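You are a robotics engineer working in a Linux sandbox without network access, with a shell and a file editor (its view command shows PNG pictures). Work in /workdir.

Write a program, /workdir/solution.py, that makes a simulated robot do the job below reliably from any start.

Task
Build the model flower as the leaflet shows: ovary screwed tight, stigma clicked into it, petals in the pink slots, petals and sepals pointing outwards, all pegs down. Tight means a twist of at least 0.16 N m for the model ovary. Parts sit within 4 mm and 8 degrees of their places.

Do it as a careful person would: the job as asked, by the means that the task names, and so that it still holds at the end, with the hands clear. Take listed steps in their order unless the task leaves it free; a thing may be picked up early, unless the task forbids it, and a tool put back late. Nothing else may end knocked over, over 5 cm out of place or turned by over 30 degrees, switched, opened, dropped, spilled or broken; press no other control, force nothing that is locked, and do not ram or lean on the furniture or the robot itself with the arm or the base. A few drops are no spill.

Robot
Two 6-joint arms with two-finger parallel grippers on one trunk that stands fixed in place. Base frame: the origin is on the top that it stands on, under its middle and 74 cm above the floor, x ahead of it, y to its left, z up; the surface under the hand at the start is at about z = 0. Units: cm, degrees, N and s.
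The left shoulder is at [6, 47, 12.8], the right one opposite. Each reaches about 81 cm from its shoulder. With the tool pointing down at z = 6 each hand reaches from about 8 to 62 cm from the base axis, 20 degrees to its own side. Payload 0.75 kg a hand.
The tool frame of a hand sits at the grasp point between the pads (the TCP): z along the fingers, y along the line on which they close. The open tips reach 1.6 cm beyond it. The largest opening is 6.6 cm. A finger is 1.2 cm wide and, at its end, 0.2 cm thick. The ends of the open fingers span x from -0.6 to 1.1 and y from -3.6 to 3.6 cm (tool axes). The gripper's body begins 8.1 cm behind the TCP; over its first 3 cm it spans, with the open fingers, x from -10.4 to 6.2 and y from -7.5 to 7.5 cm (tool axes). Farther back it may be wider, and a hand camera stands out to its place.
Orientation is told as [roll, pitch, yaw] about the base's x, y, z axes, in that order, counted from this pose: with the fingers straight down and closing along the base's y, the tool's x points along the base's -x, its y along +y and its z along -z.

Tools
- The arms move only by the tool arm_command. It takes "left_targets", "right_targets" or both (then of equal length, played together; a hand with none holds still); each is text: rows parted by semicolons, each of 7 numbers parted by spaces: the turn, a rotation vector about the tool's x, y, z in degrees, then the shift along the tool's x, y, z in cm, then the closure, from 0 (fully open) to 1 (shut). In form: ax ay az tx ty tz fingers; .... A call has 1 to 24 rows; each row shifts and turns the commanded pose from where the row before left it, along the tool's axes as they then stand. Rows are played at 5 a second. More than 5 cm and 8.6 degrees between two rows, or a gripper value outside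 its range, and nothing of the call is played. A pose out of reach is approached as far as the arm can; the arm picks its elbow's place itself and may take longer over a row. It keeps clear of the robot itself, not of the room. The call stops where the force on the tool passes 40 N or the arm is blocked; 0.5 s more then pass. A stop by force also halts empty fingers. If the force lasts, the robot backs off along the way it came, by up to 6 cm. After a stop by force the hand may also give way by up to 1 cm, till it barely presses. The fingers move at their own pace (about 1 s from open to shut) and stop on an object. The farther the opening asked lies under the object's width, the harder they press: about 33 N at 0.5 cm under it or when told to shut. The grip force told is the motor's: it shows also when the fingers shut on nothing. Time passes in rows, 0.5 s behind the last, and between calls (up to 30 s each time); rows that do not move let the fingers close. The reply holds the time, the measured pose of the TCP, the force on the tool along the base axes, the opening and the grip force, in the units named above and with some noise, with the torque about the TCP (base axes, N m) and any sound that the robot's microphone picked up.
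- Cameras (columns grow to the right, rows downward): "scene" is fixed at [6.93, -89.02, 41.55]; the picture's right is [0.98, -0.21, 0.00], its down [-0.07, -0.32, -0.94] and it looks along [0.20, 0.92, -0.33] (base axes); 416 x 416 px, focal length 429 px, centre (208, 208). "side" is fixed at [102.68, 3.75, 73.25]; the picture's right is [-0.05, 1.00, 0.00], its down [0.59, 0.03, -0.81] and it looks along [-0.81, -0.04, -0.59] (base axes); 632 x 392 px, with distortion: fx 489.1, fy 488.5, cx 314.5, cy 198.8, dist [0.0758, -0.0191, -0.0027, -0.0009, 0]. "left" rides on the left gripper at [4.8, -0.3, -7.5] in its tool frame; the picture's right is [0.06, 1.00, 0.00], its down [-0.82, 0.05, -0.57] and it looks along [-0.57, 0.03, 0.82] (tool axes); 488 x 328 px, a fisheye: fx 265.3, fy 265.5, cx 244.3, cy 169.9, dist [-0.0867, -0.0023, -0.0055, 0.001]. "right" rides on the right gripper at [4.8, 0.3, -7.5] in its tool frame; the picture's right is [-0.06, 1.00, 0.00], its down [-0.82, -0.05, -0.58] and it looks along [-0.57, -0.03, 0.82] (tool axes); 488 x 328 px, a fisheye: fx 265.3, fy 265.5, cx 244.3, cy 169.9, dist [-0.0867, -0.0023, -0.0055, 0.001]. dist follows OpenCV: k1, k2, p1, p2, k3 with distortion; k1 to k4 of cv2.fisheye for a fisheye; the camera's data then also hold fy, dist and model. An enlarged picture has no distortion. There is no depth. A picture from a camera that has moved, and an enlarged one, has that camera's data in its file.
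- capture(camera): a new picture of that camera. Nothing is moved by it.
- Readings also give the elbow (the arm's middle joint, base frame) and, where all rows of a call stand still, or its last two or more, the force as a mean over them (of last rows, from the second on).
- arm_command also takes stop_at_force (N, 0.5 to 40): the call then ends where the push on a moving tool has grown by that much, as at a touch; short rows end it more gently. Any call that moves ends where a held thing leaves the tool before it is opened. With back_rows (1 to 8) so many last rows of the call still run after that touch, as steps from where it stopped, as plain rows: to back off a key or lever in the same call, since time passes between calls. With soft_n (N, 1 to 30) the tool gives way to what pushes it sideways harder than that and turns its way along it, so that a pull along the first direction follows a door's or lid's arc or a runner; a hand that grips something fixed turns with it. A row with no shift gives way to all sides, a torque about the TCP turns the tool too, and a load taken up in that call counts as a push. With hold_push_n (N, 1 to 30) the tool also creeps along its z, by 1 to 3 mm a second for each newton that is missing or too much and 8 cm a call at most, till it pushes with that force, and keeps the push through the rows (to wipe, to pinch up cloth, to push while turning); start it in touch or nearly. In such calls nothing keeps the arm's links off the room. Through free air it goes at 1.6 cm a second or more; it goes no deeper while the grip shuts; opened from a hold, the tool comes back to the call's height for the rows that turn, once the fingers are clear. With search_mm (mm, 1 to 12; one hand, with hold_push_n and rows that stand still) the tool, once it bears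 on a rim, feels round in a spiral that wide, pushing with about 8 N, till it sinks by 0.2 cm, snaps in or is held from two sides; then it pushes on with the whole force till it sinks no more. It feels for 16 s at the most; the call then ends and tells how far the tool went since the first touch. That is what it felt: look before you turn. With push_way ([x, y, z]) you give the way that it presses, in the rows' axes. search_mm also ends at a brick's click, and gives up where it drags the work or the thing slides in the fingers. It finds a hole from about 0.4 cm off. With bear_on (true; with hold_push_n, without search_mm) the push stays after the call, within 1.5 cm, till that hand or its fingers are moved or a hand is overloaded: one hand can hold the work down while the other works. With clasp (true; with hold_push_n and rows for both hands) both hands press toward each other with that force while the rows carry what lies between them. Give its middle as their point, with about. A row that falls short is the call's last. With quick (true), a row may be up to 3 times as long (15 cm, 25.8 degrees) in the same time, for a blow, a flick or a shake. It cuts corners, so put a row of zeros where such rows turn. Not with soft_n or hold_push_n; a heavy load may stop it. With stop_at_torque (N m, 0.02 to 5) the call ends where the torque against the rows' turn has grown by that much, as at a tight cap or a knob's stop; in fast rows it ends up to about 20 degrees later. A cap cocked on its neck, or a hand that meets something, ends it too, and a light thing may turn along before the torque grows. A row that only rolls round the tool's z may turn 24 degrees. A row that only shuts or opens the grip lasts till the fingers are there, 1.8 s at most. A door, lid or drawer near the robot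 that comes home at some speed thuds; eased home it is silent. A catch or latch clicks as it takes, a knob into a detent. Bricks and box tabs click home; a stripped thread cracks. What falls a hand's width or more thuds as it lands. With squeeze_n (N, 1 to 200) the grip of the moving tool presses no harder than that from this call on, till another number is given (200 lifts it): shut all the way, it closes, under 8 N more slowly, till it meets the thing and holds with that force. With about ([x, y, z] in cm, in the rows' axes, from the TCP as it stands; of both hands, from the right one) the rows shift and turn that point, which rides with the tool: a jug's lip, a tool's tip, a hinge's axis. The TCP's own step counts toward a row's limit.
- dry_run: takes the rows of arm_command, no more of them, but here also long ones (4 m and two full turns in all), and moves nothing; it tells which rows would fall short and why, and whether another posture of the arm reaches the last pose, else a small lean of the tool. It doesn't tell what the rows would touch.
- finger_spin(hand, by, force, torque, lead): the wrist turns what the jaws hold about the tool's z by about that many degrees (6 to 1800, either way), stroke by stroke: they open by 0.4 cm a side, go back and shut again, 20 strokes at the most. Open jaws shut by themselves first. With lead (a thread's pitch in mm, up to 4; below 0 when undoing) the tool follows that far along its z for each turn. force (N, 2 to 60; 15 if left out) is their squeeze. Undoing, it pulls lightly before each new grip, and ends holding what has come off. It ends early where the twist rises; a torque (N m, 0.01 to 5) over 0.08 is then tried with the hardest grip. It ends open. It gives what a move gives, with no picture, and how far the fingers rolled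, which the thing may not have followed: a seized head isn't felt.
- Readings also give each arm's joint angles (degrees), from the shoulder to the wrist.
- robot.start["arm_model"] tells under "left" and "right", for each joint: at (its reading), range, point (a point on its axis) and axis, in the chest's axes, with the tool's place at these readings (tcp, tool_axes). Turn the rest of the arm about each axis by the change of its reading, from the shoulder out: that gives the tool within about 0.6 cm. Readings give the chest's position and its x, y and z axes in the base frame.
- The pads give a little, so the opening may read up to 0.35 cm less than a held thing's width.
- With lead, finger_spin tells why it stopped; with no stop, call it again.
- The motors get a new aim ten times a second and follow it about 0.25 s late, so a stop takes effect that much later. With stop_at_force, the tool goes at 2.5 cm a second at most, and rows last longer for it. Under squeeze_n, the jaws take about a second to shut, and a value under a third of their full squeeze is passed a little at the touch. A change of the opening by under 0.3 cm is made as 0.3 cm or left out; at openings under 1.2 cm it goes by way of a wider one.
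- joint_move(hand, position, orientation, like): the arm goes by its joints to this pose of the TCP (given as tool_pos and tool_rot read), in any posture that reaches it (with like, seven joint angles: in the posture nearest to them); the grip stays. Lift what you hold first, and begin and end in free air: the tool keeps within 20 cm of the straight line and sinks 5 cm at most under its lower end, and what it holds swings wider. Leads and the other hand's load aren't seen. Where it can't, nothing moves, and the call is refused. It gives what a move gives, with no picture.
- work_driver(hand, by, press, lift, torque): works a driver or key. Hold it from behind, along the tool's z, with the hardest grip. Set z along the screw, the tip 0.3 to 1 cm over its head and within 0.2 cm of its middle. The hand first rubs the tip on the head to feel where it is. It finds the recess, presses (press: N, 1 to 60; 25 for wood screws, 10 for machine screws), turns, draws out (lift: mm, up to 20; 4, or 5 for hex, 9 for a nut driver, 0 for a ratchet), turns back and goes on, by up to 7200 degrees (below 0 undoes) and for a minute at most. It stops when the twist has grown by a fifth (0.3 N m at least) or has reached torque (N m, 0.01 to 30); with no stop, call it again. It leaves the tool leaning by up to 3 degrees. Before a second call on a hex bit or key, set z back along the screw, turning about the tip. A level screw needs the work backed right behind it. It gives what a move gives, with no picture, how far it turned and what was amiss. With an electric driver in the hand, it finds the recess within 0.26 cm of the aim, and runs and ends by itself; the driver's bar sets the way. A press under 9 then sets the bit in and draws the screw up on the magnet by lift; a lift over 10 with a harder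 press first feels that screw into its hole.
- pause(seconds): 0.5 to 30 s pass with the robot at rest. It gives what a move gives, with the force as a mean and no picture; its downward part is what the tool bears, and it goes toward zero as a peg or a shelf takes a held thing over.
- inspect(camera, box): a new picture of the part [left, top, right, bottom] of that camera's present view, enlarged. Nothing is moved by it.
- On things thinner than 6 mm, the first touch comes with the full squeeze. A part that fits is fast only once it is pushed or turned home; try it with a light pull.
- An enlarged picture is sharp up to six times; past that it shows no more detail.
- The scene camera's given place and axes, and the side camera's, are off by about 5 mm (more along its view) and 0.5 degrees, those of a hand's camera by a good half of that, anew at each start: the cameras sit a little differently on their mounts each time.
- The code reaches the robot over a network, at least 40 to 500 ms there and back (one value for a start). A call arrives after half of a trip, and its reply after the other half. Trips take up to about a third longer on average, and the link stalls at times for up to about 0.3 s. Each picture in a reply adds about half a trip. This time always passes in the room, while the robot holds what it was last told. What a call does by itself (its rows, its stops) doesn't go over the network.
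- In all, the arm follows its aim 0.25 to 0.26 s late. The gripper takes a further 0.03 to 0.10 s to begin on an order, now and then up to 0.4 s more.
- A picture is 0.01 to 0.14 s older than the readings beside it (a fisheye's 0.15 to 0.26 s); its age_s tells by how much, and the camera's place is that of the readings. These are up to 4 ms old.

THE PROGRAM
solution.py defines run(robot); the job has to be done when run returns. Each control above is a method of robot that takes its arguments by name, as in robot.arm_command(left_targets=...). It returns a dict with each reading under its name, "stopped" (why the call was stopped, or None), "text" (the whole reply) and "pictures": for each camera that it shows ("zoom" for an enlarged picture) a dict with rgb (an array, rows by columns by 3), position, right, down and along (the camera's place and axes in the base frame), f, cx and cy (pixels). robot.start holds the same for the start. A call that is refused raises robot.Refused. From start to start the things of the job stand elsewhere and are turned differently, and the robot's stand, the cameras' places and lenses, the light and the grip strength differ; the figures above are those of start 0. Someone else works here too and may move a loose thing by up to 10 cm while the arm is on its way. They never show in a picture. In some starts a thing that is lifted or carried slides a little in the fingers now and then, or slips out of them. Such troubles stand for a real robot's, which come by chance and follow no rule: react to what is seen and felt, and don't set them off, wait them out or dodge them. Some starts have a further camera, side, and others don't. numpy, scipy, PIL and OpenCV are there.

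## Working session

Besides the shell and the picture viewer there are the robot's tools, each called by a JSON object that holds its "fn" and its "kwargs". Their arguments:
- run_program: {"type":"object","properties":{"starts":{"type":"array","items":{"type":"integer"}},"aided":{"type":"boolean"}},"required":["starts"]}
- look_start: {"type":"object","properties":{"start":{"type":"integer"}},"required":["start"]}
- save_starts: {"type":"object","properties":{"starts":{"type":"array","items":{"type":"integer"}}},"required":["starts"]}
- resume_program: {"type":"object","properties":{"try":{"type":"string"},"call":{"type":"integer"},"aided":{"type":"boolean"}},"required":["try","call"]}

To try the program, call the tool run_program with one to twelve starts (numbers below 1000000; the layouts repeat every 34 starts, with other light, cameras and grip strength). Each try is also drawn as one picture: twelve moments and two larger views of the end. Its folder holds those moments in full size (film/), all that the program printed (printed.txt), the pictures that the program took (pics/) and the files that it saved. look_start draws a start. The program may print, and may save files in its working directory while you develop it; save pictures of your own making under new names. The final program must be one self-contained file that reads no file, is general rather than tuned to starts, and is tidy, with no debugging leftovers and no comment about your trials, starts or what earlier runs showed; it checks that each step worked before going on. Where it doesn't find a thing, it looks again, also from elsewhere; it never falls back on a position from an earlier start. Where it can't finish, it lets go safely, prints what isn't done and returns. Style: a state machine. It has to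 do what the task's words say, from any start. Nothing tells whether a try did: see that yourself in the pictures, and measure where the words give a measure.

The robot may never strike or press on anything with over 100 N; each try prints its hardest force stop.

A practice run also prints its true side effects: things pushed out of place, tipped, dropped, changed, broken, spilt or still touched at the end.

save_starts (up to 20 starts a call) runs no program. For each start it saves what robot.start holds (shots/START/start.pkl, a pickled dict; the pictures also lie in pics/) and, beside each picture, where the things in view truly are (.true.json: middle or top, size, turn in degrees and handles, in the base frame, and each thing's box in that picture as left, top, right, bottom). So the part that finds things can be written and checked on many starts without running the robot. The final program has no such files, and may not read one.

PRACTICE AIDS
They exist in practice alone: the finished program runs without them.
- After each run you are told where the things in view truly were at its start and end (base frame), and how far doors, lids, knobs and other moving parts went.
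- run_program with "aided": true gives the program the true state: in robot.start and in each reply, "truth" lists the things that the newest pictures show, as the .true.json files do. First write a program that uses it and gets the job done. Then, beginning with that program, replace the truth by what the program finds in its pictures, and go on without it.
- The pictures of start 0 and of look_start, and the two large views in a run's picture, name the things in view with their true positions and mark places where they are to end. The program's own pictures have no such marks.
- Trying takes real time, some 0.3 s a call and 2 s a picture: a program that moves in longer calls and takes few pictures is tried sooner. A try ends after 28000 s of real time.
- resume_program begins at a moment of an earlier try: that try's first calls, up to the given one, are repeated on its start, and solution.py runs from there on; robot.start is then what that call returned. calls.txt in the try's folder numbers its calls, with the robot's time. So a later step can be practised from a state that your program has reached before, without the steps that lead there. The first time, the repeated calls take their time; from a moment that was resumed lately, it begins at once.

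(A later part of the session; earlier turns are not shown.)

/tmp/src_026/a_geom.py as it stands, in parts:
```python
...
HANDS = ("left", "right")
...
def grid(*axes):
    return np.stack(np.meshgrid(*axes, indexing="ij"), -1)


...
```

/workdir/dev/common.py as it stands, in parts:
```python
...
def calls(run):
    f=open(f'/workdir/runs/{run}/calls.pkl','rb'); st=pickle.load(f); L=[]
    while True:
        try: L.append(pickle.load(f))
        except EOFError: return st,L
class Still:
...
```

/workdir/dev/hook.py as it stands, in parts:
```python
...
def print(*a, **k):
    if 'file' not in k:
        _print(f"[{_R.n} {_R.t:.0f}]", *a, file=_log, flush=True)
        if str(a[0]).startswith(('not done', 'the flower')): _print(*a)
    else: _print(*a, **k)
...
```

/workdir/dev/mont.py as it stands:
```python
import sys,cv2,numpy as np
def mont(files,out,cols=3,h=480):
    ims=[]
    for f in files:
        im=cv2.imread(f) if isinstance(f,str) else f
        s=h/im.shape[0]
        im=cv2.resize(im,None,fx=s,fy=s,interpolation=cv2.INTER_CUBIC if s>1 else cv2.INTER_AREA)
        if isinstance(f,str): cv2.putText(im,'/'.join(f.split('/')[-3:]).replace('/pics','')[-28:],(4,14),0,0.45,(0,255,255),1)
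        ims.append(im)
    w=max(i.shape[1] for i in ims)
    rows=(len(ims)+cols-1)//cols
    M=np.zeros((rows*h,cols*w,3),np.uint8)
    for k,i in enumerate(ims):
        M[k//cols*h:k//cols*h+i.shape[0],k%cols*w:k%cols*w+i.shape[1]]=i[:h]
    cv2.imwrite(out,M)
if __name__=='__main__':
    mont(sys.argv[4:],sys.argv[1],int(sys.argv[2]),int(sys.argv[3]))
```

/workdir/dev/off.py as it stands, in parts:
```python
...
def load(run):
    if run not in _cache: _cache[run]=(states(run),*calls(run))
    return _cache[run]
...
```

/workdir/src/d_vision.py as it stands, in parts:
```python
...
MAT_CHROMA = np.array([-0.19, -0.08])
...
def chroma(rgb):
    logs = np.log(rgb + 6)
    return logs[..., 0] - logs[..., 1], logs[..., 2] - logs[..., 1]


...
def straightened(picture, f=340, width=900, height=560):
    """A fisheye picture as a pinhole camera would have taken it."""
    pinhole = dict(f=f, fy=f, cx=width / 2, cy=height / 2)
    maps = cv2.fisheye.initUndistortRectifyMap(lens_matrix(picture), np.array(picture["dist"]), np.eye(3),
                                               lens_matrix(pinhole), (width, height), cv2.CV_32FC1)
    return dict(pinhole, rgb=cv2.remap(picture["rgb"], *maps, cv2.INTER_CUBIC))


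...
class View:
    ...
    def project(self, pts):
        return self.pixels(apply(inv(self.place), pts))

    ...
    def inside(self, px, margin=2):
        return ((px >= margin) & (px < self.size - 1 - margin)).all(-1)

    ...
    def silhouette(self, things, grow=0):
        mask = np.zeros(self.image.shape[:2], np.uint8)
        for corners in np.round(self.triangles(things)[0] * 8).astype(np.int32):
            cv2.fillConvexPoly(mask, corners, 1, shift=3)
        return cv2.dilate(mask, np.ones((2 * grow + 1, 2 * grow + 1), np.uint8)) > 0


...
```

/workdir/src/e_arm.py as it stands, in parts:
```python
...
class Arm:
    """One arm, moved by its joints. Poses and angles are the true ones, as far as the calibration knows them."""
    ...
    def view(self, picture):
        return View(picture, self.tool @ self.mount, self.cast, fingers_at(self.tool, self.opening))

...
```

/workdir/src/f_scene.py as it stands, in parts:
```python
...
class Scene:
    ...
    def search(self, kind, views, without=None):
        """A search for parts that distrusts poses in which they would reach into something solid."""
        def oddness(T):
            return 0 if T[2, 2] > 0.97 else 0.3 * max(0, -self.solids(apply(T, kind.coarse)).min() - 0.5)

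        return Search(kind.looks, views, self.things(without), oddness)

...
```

View /tmp/m.jpg

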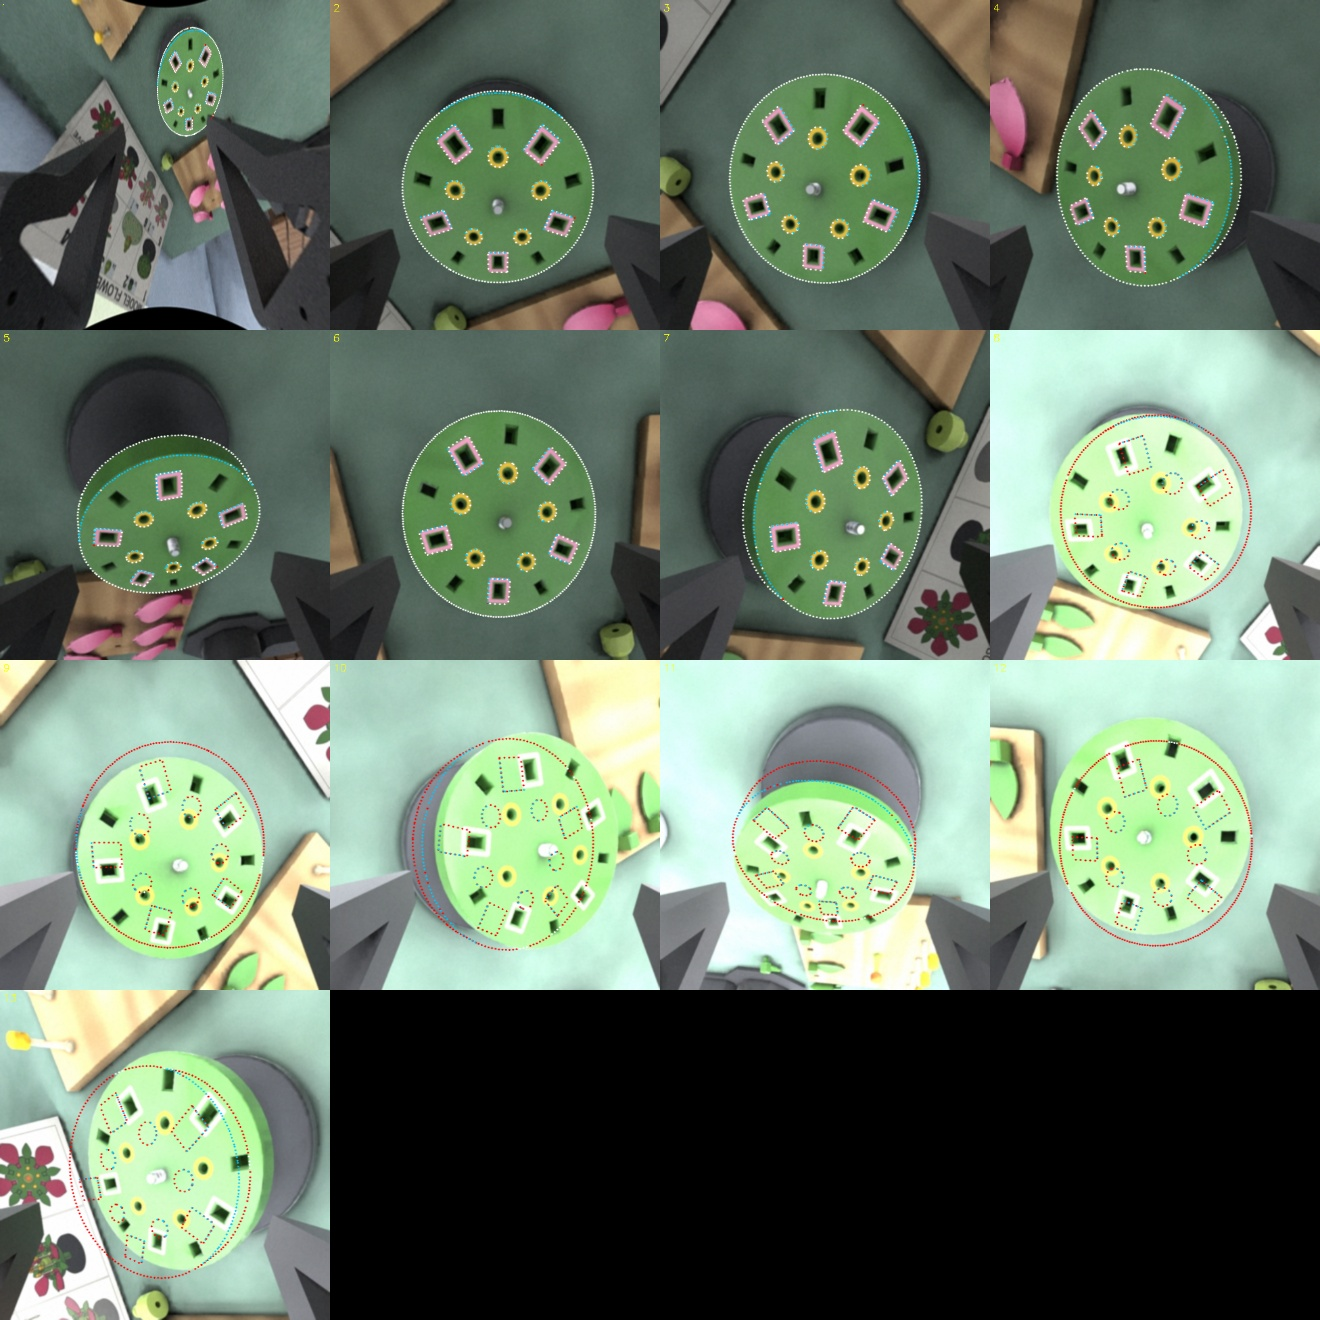

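```bash
cd /workdir/dev; cat > t58.py <<'EOF'
from common import *
import re
def stat(st):
    o=[]
    for h in HANDS:
        a=Arm(Still(st),h); v=a.view(straightened(a.lens))
        px=v.project(grid(np.arange(4,46,.7),np.arange(-52,52,.7),[0]).reshape(-1,3)); c,r=px[v.inside(px)].astype(int).T
        col=v.image[r,c][~v.silhouette(v.blockers,10)[r,c]]; col=col[col.sum(1)>30]; ch=np.column_stack(chroma(col))-MAT_CHROMA-a.cast
        m=col[np.linalg.norm(ch,axis=1)<.08]; im=a.lens['rgb']
        o.append((np.median(m[:,1]) if len(m) else -1,im.mean(),np.percentile(im,95)))
    return o
R={}
for f in glob.glob('/workdir/shots/*/start.pkl'): R[int(f.split('/')[-2])]=stat(pickle.load(open(f,'rb')))
for f in glob.glob('/workdir/runs/0[23]*/calls.pkl'):
    k=int(re.search(r'start(\d+)',f)[1])
    if k not in R:
        st=pickle.load(open(f,'rb'))
        if 'arm_model' in st and 'left' in st.get('pictures',{}): R[k]=stat(st)
for i,h in enumerate(HANDS):
    x=sorted((round(v[i][0]),k,round(v[i][1])) for k,v in R.items()); print(h,len(x),'low',x[:4],'median',x[len(x)//2],'high',x[-8:])
EOF
python3 t58.py; cd ..; python3 - <<'EOF'
import pickle,cv2,numpy as np
st=pickle.load(open('/workdir/runs/030_start128/calls.pkl','rb'))
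cv2.imwrite('/tmp/m.jpg',np.hstack([st['pictures'][h]['rgb'] for h in('left','right')])[...,::-1])
EOF
```

```text
left 64 low [(76, 24, 64), (76, 79, 67), (79, 121, 70), (80, 32, 63)] median (95, 28, 81) high [(113, 7, 85), (114, 92, 97), (114, 120, 79), (117, 43, 89), (117, 65, 88), (120, 29, 99), (134, 17, 103), (226, 128, 176)]
right 64 low [(72, 79, 62), (73, 124, 60), (78, 19, 66), (80, 23, 70)] median (98, 1, 88) high [(114, 0, 89), (115, 17, 98), (118, 6, 98), (118, 7, 100), (119, 21, 94), (120, 30, 96), (120, 96, 96), (121, 2, 97)]
```

View /tmp/m.jpg

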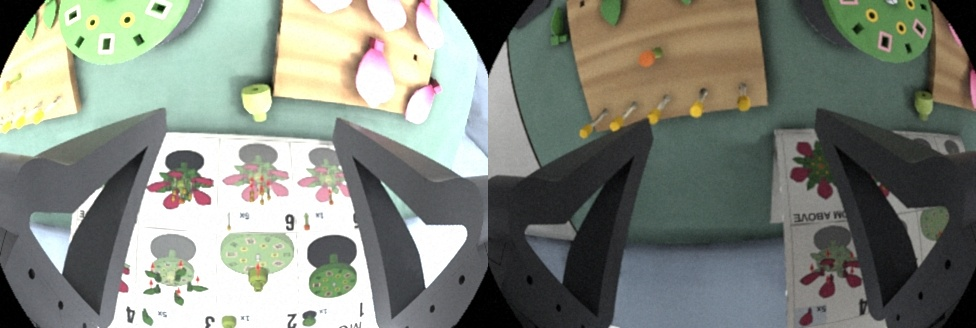

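{"fn": "save_starts", "kwargs": {"starts": [1000,1001,1002,1003,1004,1005,1006,1007,1008,1009,1010,1011,1012,1013,1014,1015,1016,1017,1018,1019]}}

```text
shots/1000: start.pkl, pics/000_scene.true.json, pics/000_right.true.json, pics/000_left.true.json, pics/000_side.true.json
shots/1001: start.pkl, pics/000_scene.true.json, pics/000_right.true.json, pics/000_left.true.json, pics/000_side.true.json
shots/1002: start.pkl, pics/000_scene.true.json, pics/000_right.true.json, pics/000_left.true.json, pics/000_side.true.json
shots/1003: start.pkl, pics/000_scene.true.json, pics/000_right.true.json, pics/000_left.true.json, pics/000_side.true.json
shots/1004: start.pkl, pics/000_scene.true.json, pics/000_right.true.json, pics/000_left.true.json, pics/000_side.true.json
shots/1005: start.pkl, pics/000_scene.true.json, pics/000_right.true.json, pics/000_left.true.json, pics/000_side.true.json
shots/1006: start.pkl, pics/000_scene.true.json, pics/000_right.true.json, pics/000_left.true.json, pics/000_side.true.json
shots/1007: start.pkl, pics/000_scene.true.json, pics/000_right.true.json, pics/000_left.true.json, pics/000_side.true.json
shots/1008: start.pkl, pics/000_scene.true.json, pics/000_right.true.json, pics/000_left.true.json, pics/000_side.true.json
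shots/1009: start.pkl, pics/000_scene.true.json, pics/000_right.true.json, pics/000_left.true.json, pics/000_side.true.json
shots/1010: start.pkl, pics/000_scene.true.json, pics/000_right.true.json, pics/000_left.true.json, pics/000_side.true.json
shots/1011: start.pkl, pics/000_scene.true.json, pics/000_right.true.json, pics/000_left.true.json, pics/000_side.true.json
shots/1012: start.pkl, pics/000_scene.true.json, pics/000_right.true.json, pics/000_left.true.json, pics/000_side.true.json
shots/1013: start.pkl, pics/000_scene.true.json, pics/000_right.true.json, pics/000_left.true.json, pics/000_side.true.json
shots/1014: start.pkl, pics/000_scene.true.json, pics/000_right.true.json, pics/000_left.true.json, pics/000_side.true.json
shots/1015: start.pkl, pics/000_scene.true.json, pics/000_right.true.json, pics/000_left.true.json, pics/000_side.true.json
shots/1016: start.pkl, pics/000_scene.true.json, pics/000_right.true.json, pics/000_left.true.json, pics/000_side.true.json
shots/1017: start.pkl, pics/000_scene.true.json, pics/000_right.true.json, pics/000_left.true.json, pics/000_side.true.json
shots/1018: start.pkl, pics/000_scene.true.json, pics/000_right.true.json, pics/000_left.true.json, pics/000_side.true.json
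shots/1019: start.pkl, pics/000_scene.true.json, pics/000_right.true.json, pics/000_left.true.json, pics/000_side.true.json
```

```bash
cd /workdir; ls; wc -l src/*.py; cat dev/t58.py; cat dev/build.sh
```

```text
dev
log.txt
pics
runs
shots
solution.py
src
start0
view
   149 src/a_geom.py
    93 src/b_shapes.py
    55 src/c_parts.py
   379 src/d_vision.py
   263 src/e_arm.py
   273 src/f_scene.py
   248 src/g_plan.py
   638 src/h_job.py
  2098 total
from common import *
import re
def stat(st):
    o=[]
    for h in HANDS:
        a=Arm(Still(st),h); v=a.view(straightened(a.lens))
        px=v.project(grid(np.arange(4,46,.7),np.arange(-52,52,.7),[0]).reshape(-1,3)); c,r=px[v.inside(px)].astype(int).T
        col=v.image[r,c][~v.silhouette(v.blockers,10)[r,c]]; col=col[col.sum(1)>30]; ch=np.column_stack(chroma(col))-MAT_CHROMA-a.cast
        m=col[np.linalg.norm(ch,axis=1)<.08]; im=a.lens['rgb']
        o.append((np.median(m[:,1]) if len(m) else -1,im.mean(),np.percentile(im,95)))
    return o
R={}
for f in glob.glob('/workdir/shots/*/start.pkl'): R[int(f.split('/')[-2])]=stat(pickle.load(open(f,'rb')))
for f in glob.glob('/workdir/runs/0[23]*/calls.pkl'):
    k=int(re.search(r'start(\d+)',f)[1])
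    if k not in R:
        st=pickle.load(open(f,'rb'))
        if 'arm_model' in st and 'left' in st.get('pictures',{}): R[k]=stat(st)
for i,h in enumerate(HANDS):
    x=sorted((round(v[i][0]),k,round(v[i][1])) for k,v in R.items()); print(h,len(x),'low',x[:4],'median',x[len(x)//2],'high',x[-8:])
#!/bin/bash
# build.sh            -> final program;  build.sh dev/x.py -> with hook and snippet
cd /workdir
if [ -n "$1" ]; then cat src/*.py dev/hook.py "$@" > solution.py; else cat src/*.py > solution.py; fi
python3 -c "import ast;ast.parse(open('solution.py').read())" && wc -l solution.py
```

```bash
cd /workdir; cat src/d_vision.py
```

```text
# ---------------------------------------------------------------- pictures

def step(x, width):
    return 0.5 + 0.5 * np.tanh(x / width)


MAT_CHROMA = np.array([-0.19, -0.08])
TINTS = {
    "green": lambda u, v, light: step(-0.48 - 0.6 * u - v, 0.06) * step(-0.17 + 0.2 * v - u, 0.03),
    "leaf": lambda u, v, light: step(-0.48 - 0.6 * u - v, 0.06) * step(-0.02 + 0.1 * v - u, 0.04),
    "lime": lambda u, v, light: step(-0.36 - v, 0.06) * step(u + 0.18 - 0.2 * v, 0.03) * step(0.02 - u, 0.04),
    "pink": lambda u, v, light: step(u - 0.17, 0.05) * step(v + 0.12 - 0.15 * u, 0.04),
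    "orange": lambda u, v, light: step(u - 0.45, 0.05) * step(-0.38 - v, 0.06),
    "yellow": lambda u, v, light: step(-0.68 - v, 0.08) * step(u + 0.02, 0.04) * step(0.48 - u, 0.05),
    "cream": lambda u, v, light: step(u + 0.08, 0.03) * step(0.14 - u, 0.03) * step(v + 0.28, 0.05),
    "wood": lambda u, v, light: step(u - 0.08, 0.04) * step(0.48 - u, 0.05) * step(-0.15 - v, 0.04)
    * step(v + 0.65, 0.06),
    "paper": lambda u, v, light: step(u + 0.11, 0.02) * step(0.1 - u, 0.03) * step(v + 0.14, 0.03)
    * step(light - 62, 6),
    "dark": lambda u, v, light: step(u + 0.14, 0.03) * step(0.16 - u, 0.04) * step(v + 0.16, 0.04)
    * step(85 - light, 10),
}


def chroma(rgb):
    logs = np.log(rgb + 6)
    return logs[..., 0] - logs[..., 1], logs[..., 2] - logs[..., 1]


def lens_matrix(picture):
    return np.array([[picture["f"], 0, picture["cx"] - 0.5], [0, picture["fy"], picture["cy"] - 0.5], [0, 0, 1]])


def straightened(picture, f=340, width=900, height=560):
    """A fisheye picture as a pinhole camera would have taken it."""
    pinhole = dict(f=f, fy=f, cx=width / 2, cy=height / 2)
    maps = cv2.fisheye.initUndistortRectifyMap(lens_matrix(picture), np.array(picture["dist"]), np.eye(3),
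                                               lens_matrix(pinhole), (width, height), cv2.CV_32FC1)
    return dict(pinhole, rgb=cv2.remap(picture["rgb"], *maps, cv2.INTER_CUBIC))


def sample(image, px):
    return cv2.remap(image, np.ascontiguousarray(px, np.float32), None, cv2.INTER_LINEAR)


class View:
    """A pinhole picture, the place of its camera, and the fingers that stand in its way."""

    def __init__(self, picture, place, cast, blockers=()):
        self.f, self.middle = picture["f"], np.array([picture["cx"], picture["cy"]]) - 0.5
        self.place, self.cast, self.blockers = place, cast, list(blockers)
        self.image = cv2.GaussianBlur(picture["rgb"].astype(np.float32), (0, 0), 0.9)
        self.size = np.array(self.image.shape[1::-1])
        self.masks = {}

    def tint(self, name):
        if name not in self.masks:
            u, v = chroma(self.image)
            self.masks[name] = TINTS[name](u - self.cast[0], v - self.cast[1], self.image[..., 1]).astype(np.float32)
        return self.masks[name]

    def mat_cast(self):
        """How far the commonest colour on the table, which is the mat's, lies from its usual one."""
        px = self.project(grid(np.arange(4, 46, 0.7), np.arange(-52, 52, 0.7), [0]).reshape(-1, 3))
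        cols, rows = px[self.inside(px)].astype(int).T
        colours = self.image[rows, cols][~self.silhouette(self.blockers, 10)[rows, cols]]
        casts = np.column_stack(chroma(colours[colours.sum(1) > 60])) - MAT_CHROMA
        casts = casts[np.linalg.norm(casts, axis=1) < 0.36]
        if len(casts) < 100:
            return self.cast
        tree = cKDTree(casts)
        peak = casts[tree.query_ball_point(casts, 0.04, return_length=True).argmax()]
        return np.median(casts[tree.query_ball_point(peak, 0.08)], axis=0)

    def pixels(self, local):
        return self.middle + self.f * local[..., :2] / np.maximum(local[..., 2:], 0.3)

    def project(self, pts):
        return self.pixels(apply(inv(self.place), pts))

    def scale(self, point):
        """Pixels to a centimetre at this point."""
        return self.f / max(3.0, apply(inv(self.place), point)[2])

    def inside(self, px, margin=2):
        return ((px >= margin) & (px < self.size - 1 - margin)).all(-1)

    def triangles(self, things):
        """Pixels and depths of the corners of the faces that the posed shapes turn to the camera."""
        found = [np.zeros((0, 3, 3))]
        for shape, T in things:
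            local = inv(self.place) @ T
            corners = apply(local, shape.vertices)[shape.faces[shape.facing(inv(local)[:3, 3])]]
            found.append(corners[corners[..., 2].min(1) > 0.3])
        corners = np.vstack(found)
        return self.pixels(corners), corners[..., 2]

    def silhouette(self, things, grow=0):
        mask = np.zeros(self.image.shape[:2], np.uint8)
        for corners in np.round(self.triangles(things)[0] * 8).astype(np.int32):
            cv2.fillConvexPoly(mask, corners, 1, shift=3)
        return cv2.dilate(mask, np.ones((2 * grow + 1, 2 * grow + 1), np.uint8)) > 0


def nearest_face(px, corners, depths):
    """Depth of the nearest of the triangles at each pixel, or a large number."""
    close = ((corners.max(1) > px.min(0, initial=1e9)) & (corners.min(1) < px.max(0, initial=-1e9))).all(1)
    a, b, c = corners[close].transpose(1, 0, 2)
    depths = depths[close]
    area = (b - a)[:, 0] * (c - a)[:, 1] - (b - a)[:, 1] * (c - a)[:, 0]
    area = np.where(np.abs(area) < 1e-6, 1e-6, area)
    dx, dy = px[:, :1] - a[:, 0], px[:, 1:] - a[:, 1]
    s = (dx * (c - a)[:, 1] - dy * (c - a)[:, 0]) / area
    t = (dy * (b - a)[:, 0] - dx * (b - a)[:, 1]) / area
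    near = (1 - s - t) / depths[:, 0] + s / depths[:, 1] + t / depths[:, 2]
    return 1 / np.where((s >= 0) & (t >= 0) & (s + t <= 1), near, 1e-3).max(1, initial=1e-3)


class Outline:
    """Points on the visible edges of a shape, with their outward directions in the picture."""

    def __init__(self, view, shape, T, hiding, count=160, creases=False):
        local = inv(view.place) @ T
        px = view.pixels(apply(local, shape.vertices))
        front = shape.facing(inv(local)[:3, 3])[shape.edge_faces]
        rim = front[:, 0] != front[:, 1]
        chosen = np.flatnonzero(rim | (creases & shape.crease & front.all(1)))
        if not len(chosen):
            chosen = np.arange(len(shape.edges))
        a, b = shape.edges[chosen].T
        lengths = np.minimum(np.linalg.norm(px[b] - px[a], axis=1), 600) + 1e-6
        ends = np.cumsum(lengths)
        at = (np.arange(count) + 0.5) * ends[-1] / count
        k = np.searchsorted(ends, at)
        part, edge, a, b = 1 - (ends[k] - at) / lengths[k], chosen[k], a[k], b[k]
        points = shape.vertices[a] + part[:, None] * (shape.vertices[b] - shape.vertices[a])
        seen = apply(local, points)
        spots = view.pixels(seen)
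        normals = unit(px[b] - px[a])[:, ::-1] * [1, -1]
        apex = px[shape.edge_apex[edge, np.where(front[edge, 0], 0, 1)]]
        normals *= np.where(((apex - px[a]) * normals).sum(1) > 0, -1, 1)[:, None]
        behind = nearest_face(spots + normals * np.where(rim[edge], 1.5, 0)[:, None], *view.triangles([(shape, T)]))
        outer = behind > 500
        keep = outer | (behind > seen[:, 2] + np.where(rim[edge], 0.25, -0.03))
        self.whole = outer.sum()
        keep &= view.inside(spots, 4) & (seen[:, 2] > 2)
        margin = normals * (1.5 + 0.06 * view.f / np.maximum(seen[:, 2:], 2))
        for side in (margin, -margin):
            keep[keep] = nearest_face((spots + side)[keep], *hiding) > seen[keep, 2] - 0.3
        self.points, self.spots, self.normals, self.outer = points[keep], spots[keep], normals[keep], outer[keep]
        self.tints = np.array(shape.tints)[shape.edge_loft[edge[keep]]]


def find_edges(view, spots, normals, tints, reach, outer, lenience=0.0):
    """Offset along each normal to the likeliest border of the tint, and how clear that border is (0 to 1)."""
    half = int(reach) + 4
    along = np.arange(-half, half + 1)
    lines = spots[:, None] + along[None, :, None] * normals[:, None]
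    colours = sample(view.image, lines)
    own = np.zeros(lines.shape[:2], np.float32)
    for name in set(tints):
        own[tints == name] = sample(view.tint(name), lines[tints == name])
    slope = np.linalg.norm(colours[:, 2:] - colours[:, :-2], axis=2)
    contrast = slope / (colours[:, 1:-1].mean(2) + 25)
    here, before, after = slope[:, 3:-3], slope[:, 2:-4], slope[:, 4:-2]
    inner, outside = np.maximum(own[:, 1:-7], own[:, 2:-6]), np.minimum(own[:, 7:-1], own[:, 6:-2])
    apart = np.where(outer[:, None], 1 - 0.6 * outside, 0.6)
    clear = np.tanh(np.maximum(contrast[:, 3:-3] - 0.025, 0) / 0.13) * np.maximum(inner, lenience) * apart
    clear *= (here >= before) & (here > after)
    best = (clear * np.exp(-0.5 * (along[4:-4] / max(reach * 0.75, 1.5)) ** 2)).argmax(1)
    rows = np.arange(len(spots))
    bend = np.minimum(before - 2 * here + after, -1e-3)[rows, best]
    return along[4:-4][best] + np.clip(0.5 * (before - after)[rows, best] / bend, -0.5, 0.5), clear[rows, best]


def edge_jacobian(view, T, points, normals):
    """Change of each point's pixel along its normal with a small twist of the thing, in the thing's axes."""
    local = inv(view.place) @ T
    seen = apply(local, points)
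    grad = np.column_stack([normals, -(normals * seen[:, :2]).sum(1) / seen[:, 2]]) * (view.f / seen[:, 2:])
    grad = grad @ local[:3, :3]
    return np.hstack([grad, np.cross(points, grad) * math.pi / 180])


class Fit:
    """The pose of a rigid group of shapes that best suits the edges in some views.

    reach: how far off the guess may be, in cm. doubt: the guess's spread along and about the axes of the pivot.
    others: posed shapes that may hide this one. riders: the like, but carried by it and posed in its axes.
    play: how far the views may disagree with each other, in cm.
    lenience: how much an edge counts where sheen or shade hides the tint.
    The result has the share of the outline that is visible (seen) and the share of that on edges (quality).
    Its merit also counts the edges within the outline, which tell a part from its mirror image.
    """

    def __init__(self, shapes, guess, views, reach, doubt=(1, 1, 1, 20, 20, 20), others=(), riders=(), play=0.0,
                 pivot=np.eye(4), lenience=0.0):
        self.shapes, self.views, self.pose, self.riders, self.pivot = shapes, views, guess, riders, pivot
        self.lenience = lenience
        self.hiding = [view.triangles([*others, *view.blockers]) for view in views]
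        self.slips = np.zeros((len(views), 2))
        prior = np.diag(1 / np.concatenate([doubt, np.full(self.slips.size, play + 1e-4)]) ** 2)
        for stage in (reach, *np.geomspace(reach, 0.04, 8)):
            H, g = self.measure(stage)
            state = np.concatenate([untwist(inv(guess @ pivot) @ self.pose @ pivot), self.slips.ravel()])
            change = np.linalg.solve(H + prior, g - prior @ state)
            self.pose = self.pose @ pivot @ twist(change[:6]) @ inv(pivot)
            self.slips += change[6:].reshape(-1, 2)
        self.measure(0.04)

    def measure(self, reach):
        """Normal equations from the edges within reach of the outline."""
        size = 6 + self.slips.size
        H, g, hits, visible, whole = np.zeros((size, size)), np.zeros(size), np.zeros(2), np.zeros(2), 0
        self.tally = collections.defaultdict(list)
        riders = [(shape, self.pose @ T) for shape, T in self.riders]
        hiding = [[np.vstack(pair) for pair in zip(fixed, view.triangles(riders))]
                  for fixed, view in zip(self.hiding, self.views)]
        for (i, view), shape in itertools.product(enumerate(self.views), self.shapes):
            scale = view.scale(apply(self.pose, shape.centre))
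            pixels = max(2.0, reach * scale)
            outline = Outline(view, shape, self.pose, hiding[i], creases=reach < 0.15)
            whole += outline.whole
            if len(outline.spots) < 4:
                continue
            spots = outline.spots + self.slips[i] * scale
            offsets, clear = find_edges(view, spots, outline.normals, outline.tints, pixels, outline.outer,
                                        self.lenience)
            J = np.zeros((len(spots), size))
            J[:, :6] = edge_jacobian(view, self.pose @ self.pivot, apply(inv(self.pivot), outline.points),
                                     outline.normals)
            J[:, 6 + 2 * i:8 + 2 * i] = outline.normals * scale
            weights = 0.4 * clear / (max(0.7, pixels / 3) ** 2 + offsets ** 2)
            H += J.T @ (J * weights[:, None])
            g += J.T @ (weights * offsets)
            on_edge = (clear > 0.08) & (np.abs(offsets) < 1 + 0.02 * scale)
            hits += np.bincount(outline.outer, on_edge, 2)
            visible += np.bincount(outline.outer, minlength=2)
            for tint, hit in zip(outline.tints[outline.outer], on_edge[outline.outer]):
                self.tally[tint].append(hit)
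        detail, self.quality = hits / np.maximum(visible, 20)
        self.merit, self.seen = self.quality + 0.4 * detail, visible[1] / max(whole, 1)
        return H, g

    def trust(self, *tints):
        """The quality of the whole or of the pieces with these tints, whichever is less."""
        hits = [hit for tint in tints for hit in self.tally[tint]]
        return min(self.quality, sum(hits) / max(len(hits), 20))


class Looks:
    """What a kind of thing looks like, and the ways in which it usually lies.

    tints: the first is the one to look for. ups: directions of the thing that may point up.
    grain: the step of the search in cm. level: the thing stands level at a known height, and may carry riders.
    """

    def __init__(self, shapes, tints, ups, yaws, grain, level=False, riders=()):
        self.shapes, self.grain, self.level, self.riders, self.patches = shapes, grain, level, riders, {}
        pieces = [*((shape, np.eye(4)) for shape in shapes), *riders]
        for tint in tints:
            points, normals = [], []
            for shape, T in pieces:
                if tint in shape.tints:
                    spots, faces = shape.surface(150 // len(tints) * (3 if level and shape in shapes else 1), tint)
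                    kept = shape.normals[faces, 2] > (0.8 if level else -2)
                    points.append(apply(T, spots[kept]))
                    normals.append(shape.normals[faces[kept]] @ T[:3, :3].T)
            self.patches[tint] = np.vstack(points), np.vstack(normals)
        points = self.patches[tints[0]][0]
        self.anchor = points.mean(0)
        self.size = np.linalg.norm(points - self.anchor, axis=1).mean()
        self.usual = self.turns(ups, yaws)

    @staticmethod
    def turns(ups, yaws):
        return np.array([rot_z(yaw) @ frame(up, EX + 0.01 * EY)[:3, :3].T for up in ups for yaw in yaws])


class Search:
    """Finds things of one kind that the views show and that are not among the known posed shapes.

    oddness: gives for a pose how much less its fit is to be trusted.
    """

    def __init__(self, looks, views, known, oddness=lambda T: 0):
        self.looks, self.views, self.known, self.oddness = looks, views, list(known), oddness
        self.evidence = []
        for view in views:
            free = ~view.silhouette(view.blockers, 4) & (view.image.sum(2) > 10)
            self.evidence.append({tint: (2 * view.tint(tint) - 1) * free for tint in looks.patches})
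        backdrops = (BOARD,) if "leaf" in looks.patches else (BOARD, DISC, FOOT)
        self.explain([(shape, T) for shape, T in known if shape not in backdrops])

    def explain(self, things):
        for view, maps in zip(self.views, self.evidence):
            covered = view.silhouette(things, 2)
            for values in maps.values():
                values[covered] = 0

    def finds(self, space, turns, tries=12):
        """Yields a fit for each find; space is a grid of the points where the thing may be."""
        space = space.reshape(len(space), -1, 3)
        spots = [view.project(space) for view in self.views]
        untried = np.ones(space.shape[:2], np.float32)
        for _ in range(tries):
            votes = 0
            for view, maps, px in zip(self.views, self.evidence, spots):
                blur = min(0.3 * self.looks.size, 0.6) * view.scale(space.mean((0, 1)))
                vote = sample(cv2.GaussianBlur(next(iter(maps.values())), (0, 0), blur), px)
                votes = votes + np.minimum(vote, 1.5 * vote)
            votes *= untried
            if votes.max() < min(1.0, 0.3 * len(self.views)):
                return
            likely = space[votes > 0.35 * votes.max()]
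            seed = peak = space[np.unravel_index(votes.argmax(), votes.shape)]
            for _ in range(6):
                seed = likely[np.linalg.norm(likely - seed, axis=1) < 1.5 * self.looks.size].mean(0)
            fit = self.fit_at(seed, turns)
            untried[np.linalg.norm(space - peak, axis=2) < 0.7 * self.looks.size] = 0
            if fit.quality > (0.62 if self.looks.level else 0.55):
                things = [(shape, fit.pose) for shape in self.looks.shapes]
                self.known += things
                self.explain(things)
                yield fit

    def guesses(self, seed, turns):
        """Poses near the seed that cover most of the thing's tints, the best first."""
        looks = self.looks
        steps = np.arange(-4, 5) * looks.grain
        offsets = grid(steps, steps, [0] if looks.level else steps).reshape(-1, 3)
        places = seed + offsets[np.linalg.norm(offsets, axis=1) < 4.3 * looks.grain]
        scores = np.zeros((len(turns), len(places)))
        for view, maps in zip(self.views, self.evidence):
            centres = view.project(places).astype(np.float32)[:, None]
            toward = unit(view.place[:3, 3] - seed)
            for tint, (points, normals) in looks.patches.items():
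                values = cv2.GaussianBlur(maps[tint], (0, 0), 0.3 * looks.grain * view.scale(seed))
                for k, R in enumerate(turns):
                    areas = normals @ (toward @ R)
                    spots = view.project(seed + (points - looks.anchor)[areas > 0] @ R.T) - view.project(seed)
                    scores[k] += sample(values, centres + spots.astype(np.float32)) @ areas[areas > 0]
        return [pose(turns[k], places[scores[k].argmax()] - turns[k] @ looks.anchor)
                for k in np.argsort(-scores.max(1))]

    def fit_at(self, seed, turns, count=8):
        views = [view for view in self.views if view.inside(view.project(seed), 8)]
        doubt = (2, 2, 1, 4, 4, 10) if self.looks.level else (1, 1, 1, 20, 20, 20)
        fits, starts = [], []
        for guess in self.guesses(seed, turns):
            if all(gap(guess, other)[1] > 22 for other in starts):
                starts.append(guess)
                fits.append(Fit(self.looks.shapes, guess, views, 1.5 * self.looks.grain, doubt, self.known,
                                self.looks.riders, 0.25 if len(views) > 1 else 0))
                if len(fits) == count or self.looks.level and fits[-1].quality > 0.9:
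                    break
        return max(fits, key=lambda fit: fit.merit - self.oddness(fit.pose))


def find_leaflet(views):
    """Pose of the middle of the leaflet's foot, where mat and paper meet; None if it is not seen."""
    corner, cell = np.array([30, -50, 0]), 0.25
    ground = corner + cell * grid(np.arange(180), np.arange(400), [0])[:, :, 0]
    paper = 0
    for view in views:
        free = ~view.silhouette(view.blockers, 8) & (view.image.sum(2) > 10)
        paper = paper + sample((2 * view.tint("paper") - 1) * free, view.project(ground))
    places = grid(np.arange(42, 62, 0.5), np.arange(-18, 19, 1.5), [0]).reshape(-1, 3)
    probes = grid([0.6, -0.6], np.arange(-20, 21, 2), [0]).reshape(2, -1, 3)
    options = []
    for yaw in range(-20, 21, 2):
        beyond, before = (sample(np.clip(paper, -1, 1), ((places[:, None] + row - corner) / cell)[..., 1::-1])
                          for row in probes @ rot_z(yaw).T)
        scores = (beyond - before).mean(1)
        options.append((scores.max(), pose(rot_z(yaw), places[scores.argmax()])))
    score, foot = max(options, key=lambda option: option[0])
    return Fit([LEAFLET], foot, views, 2.5, (1, 2, 0.05, 0.1, 0.1, 3), play=0.25).pose if score > 0.8 else None
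```

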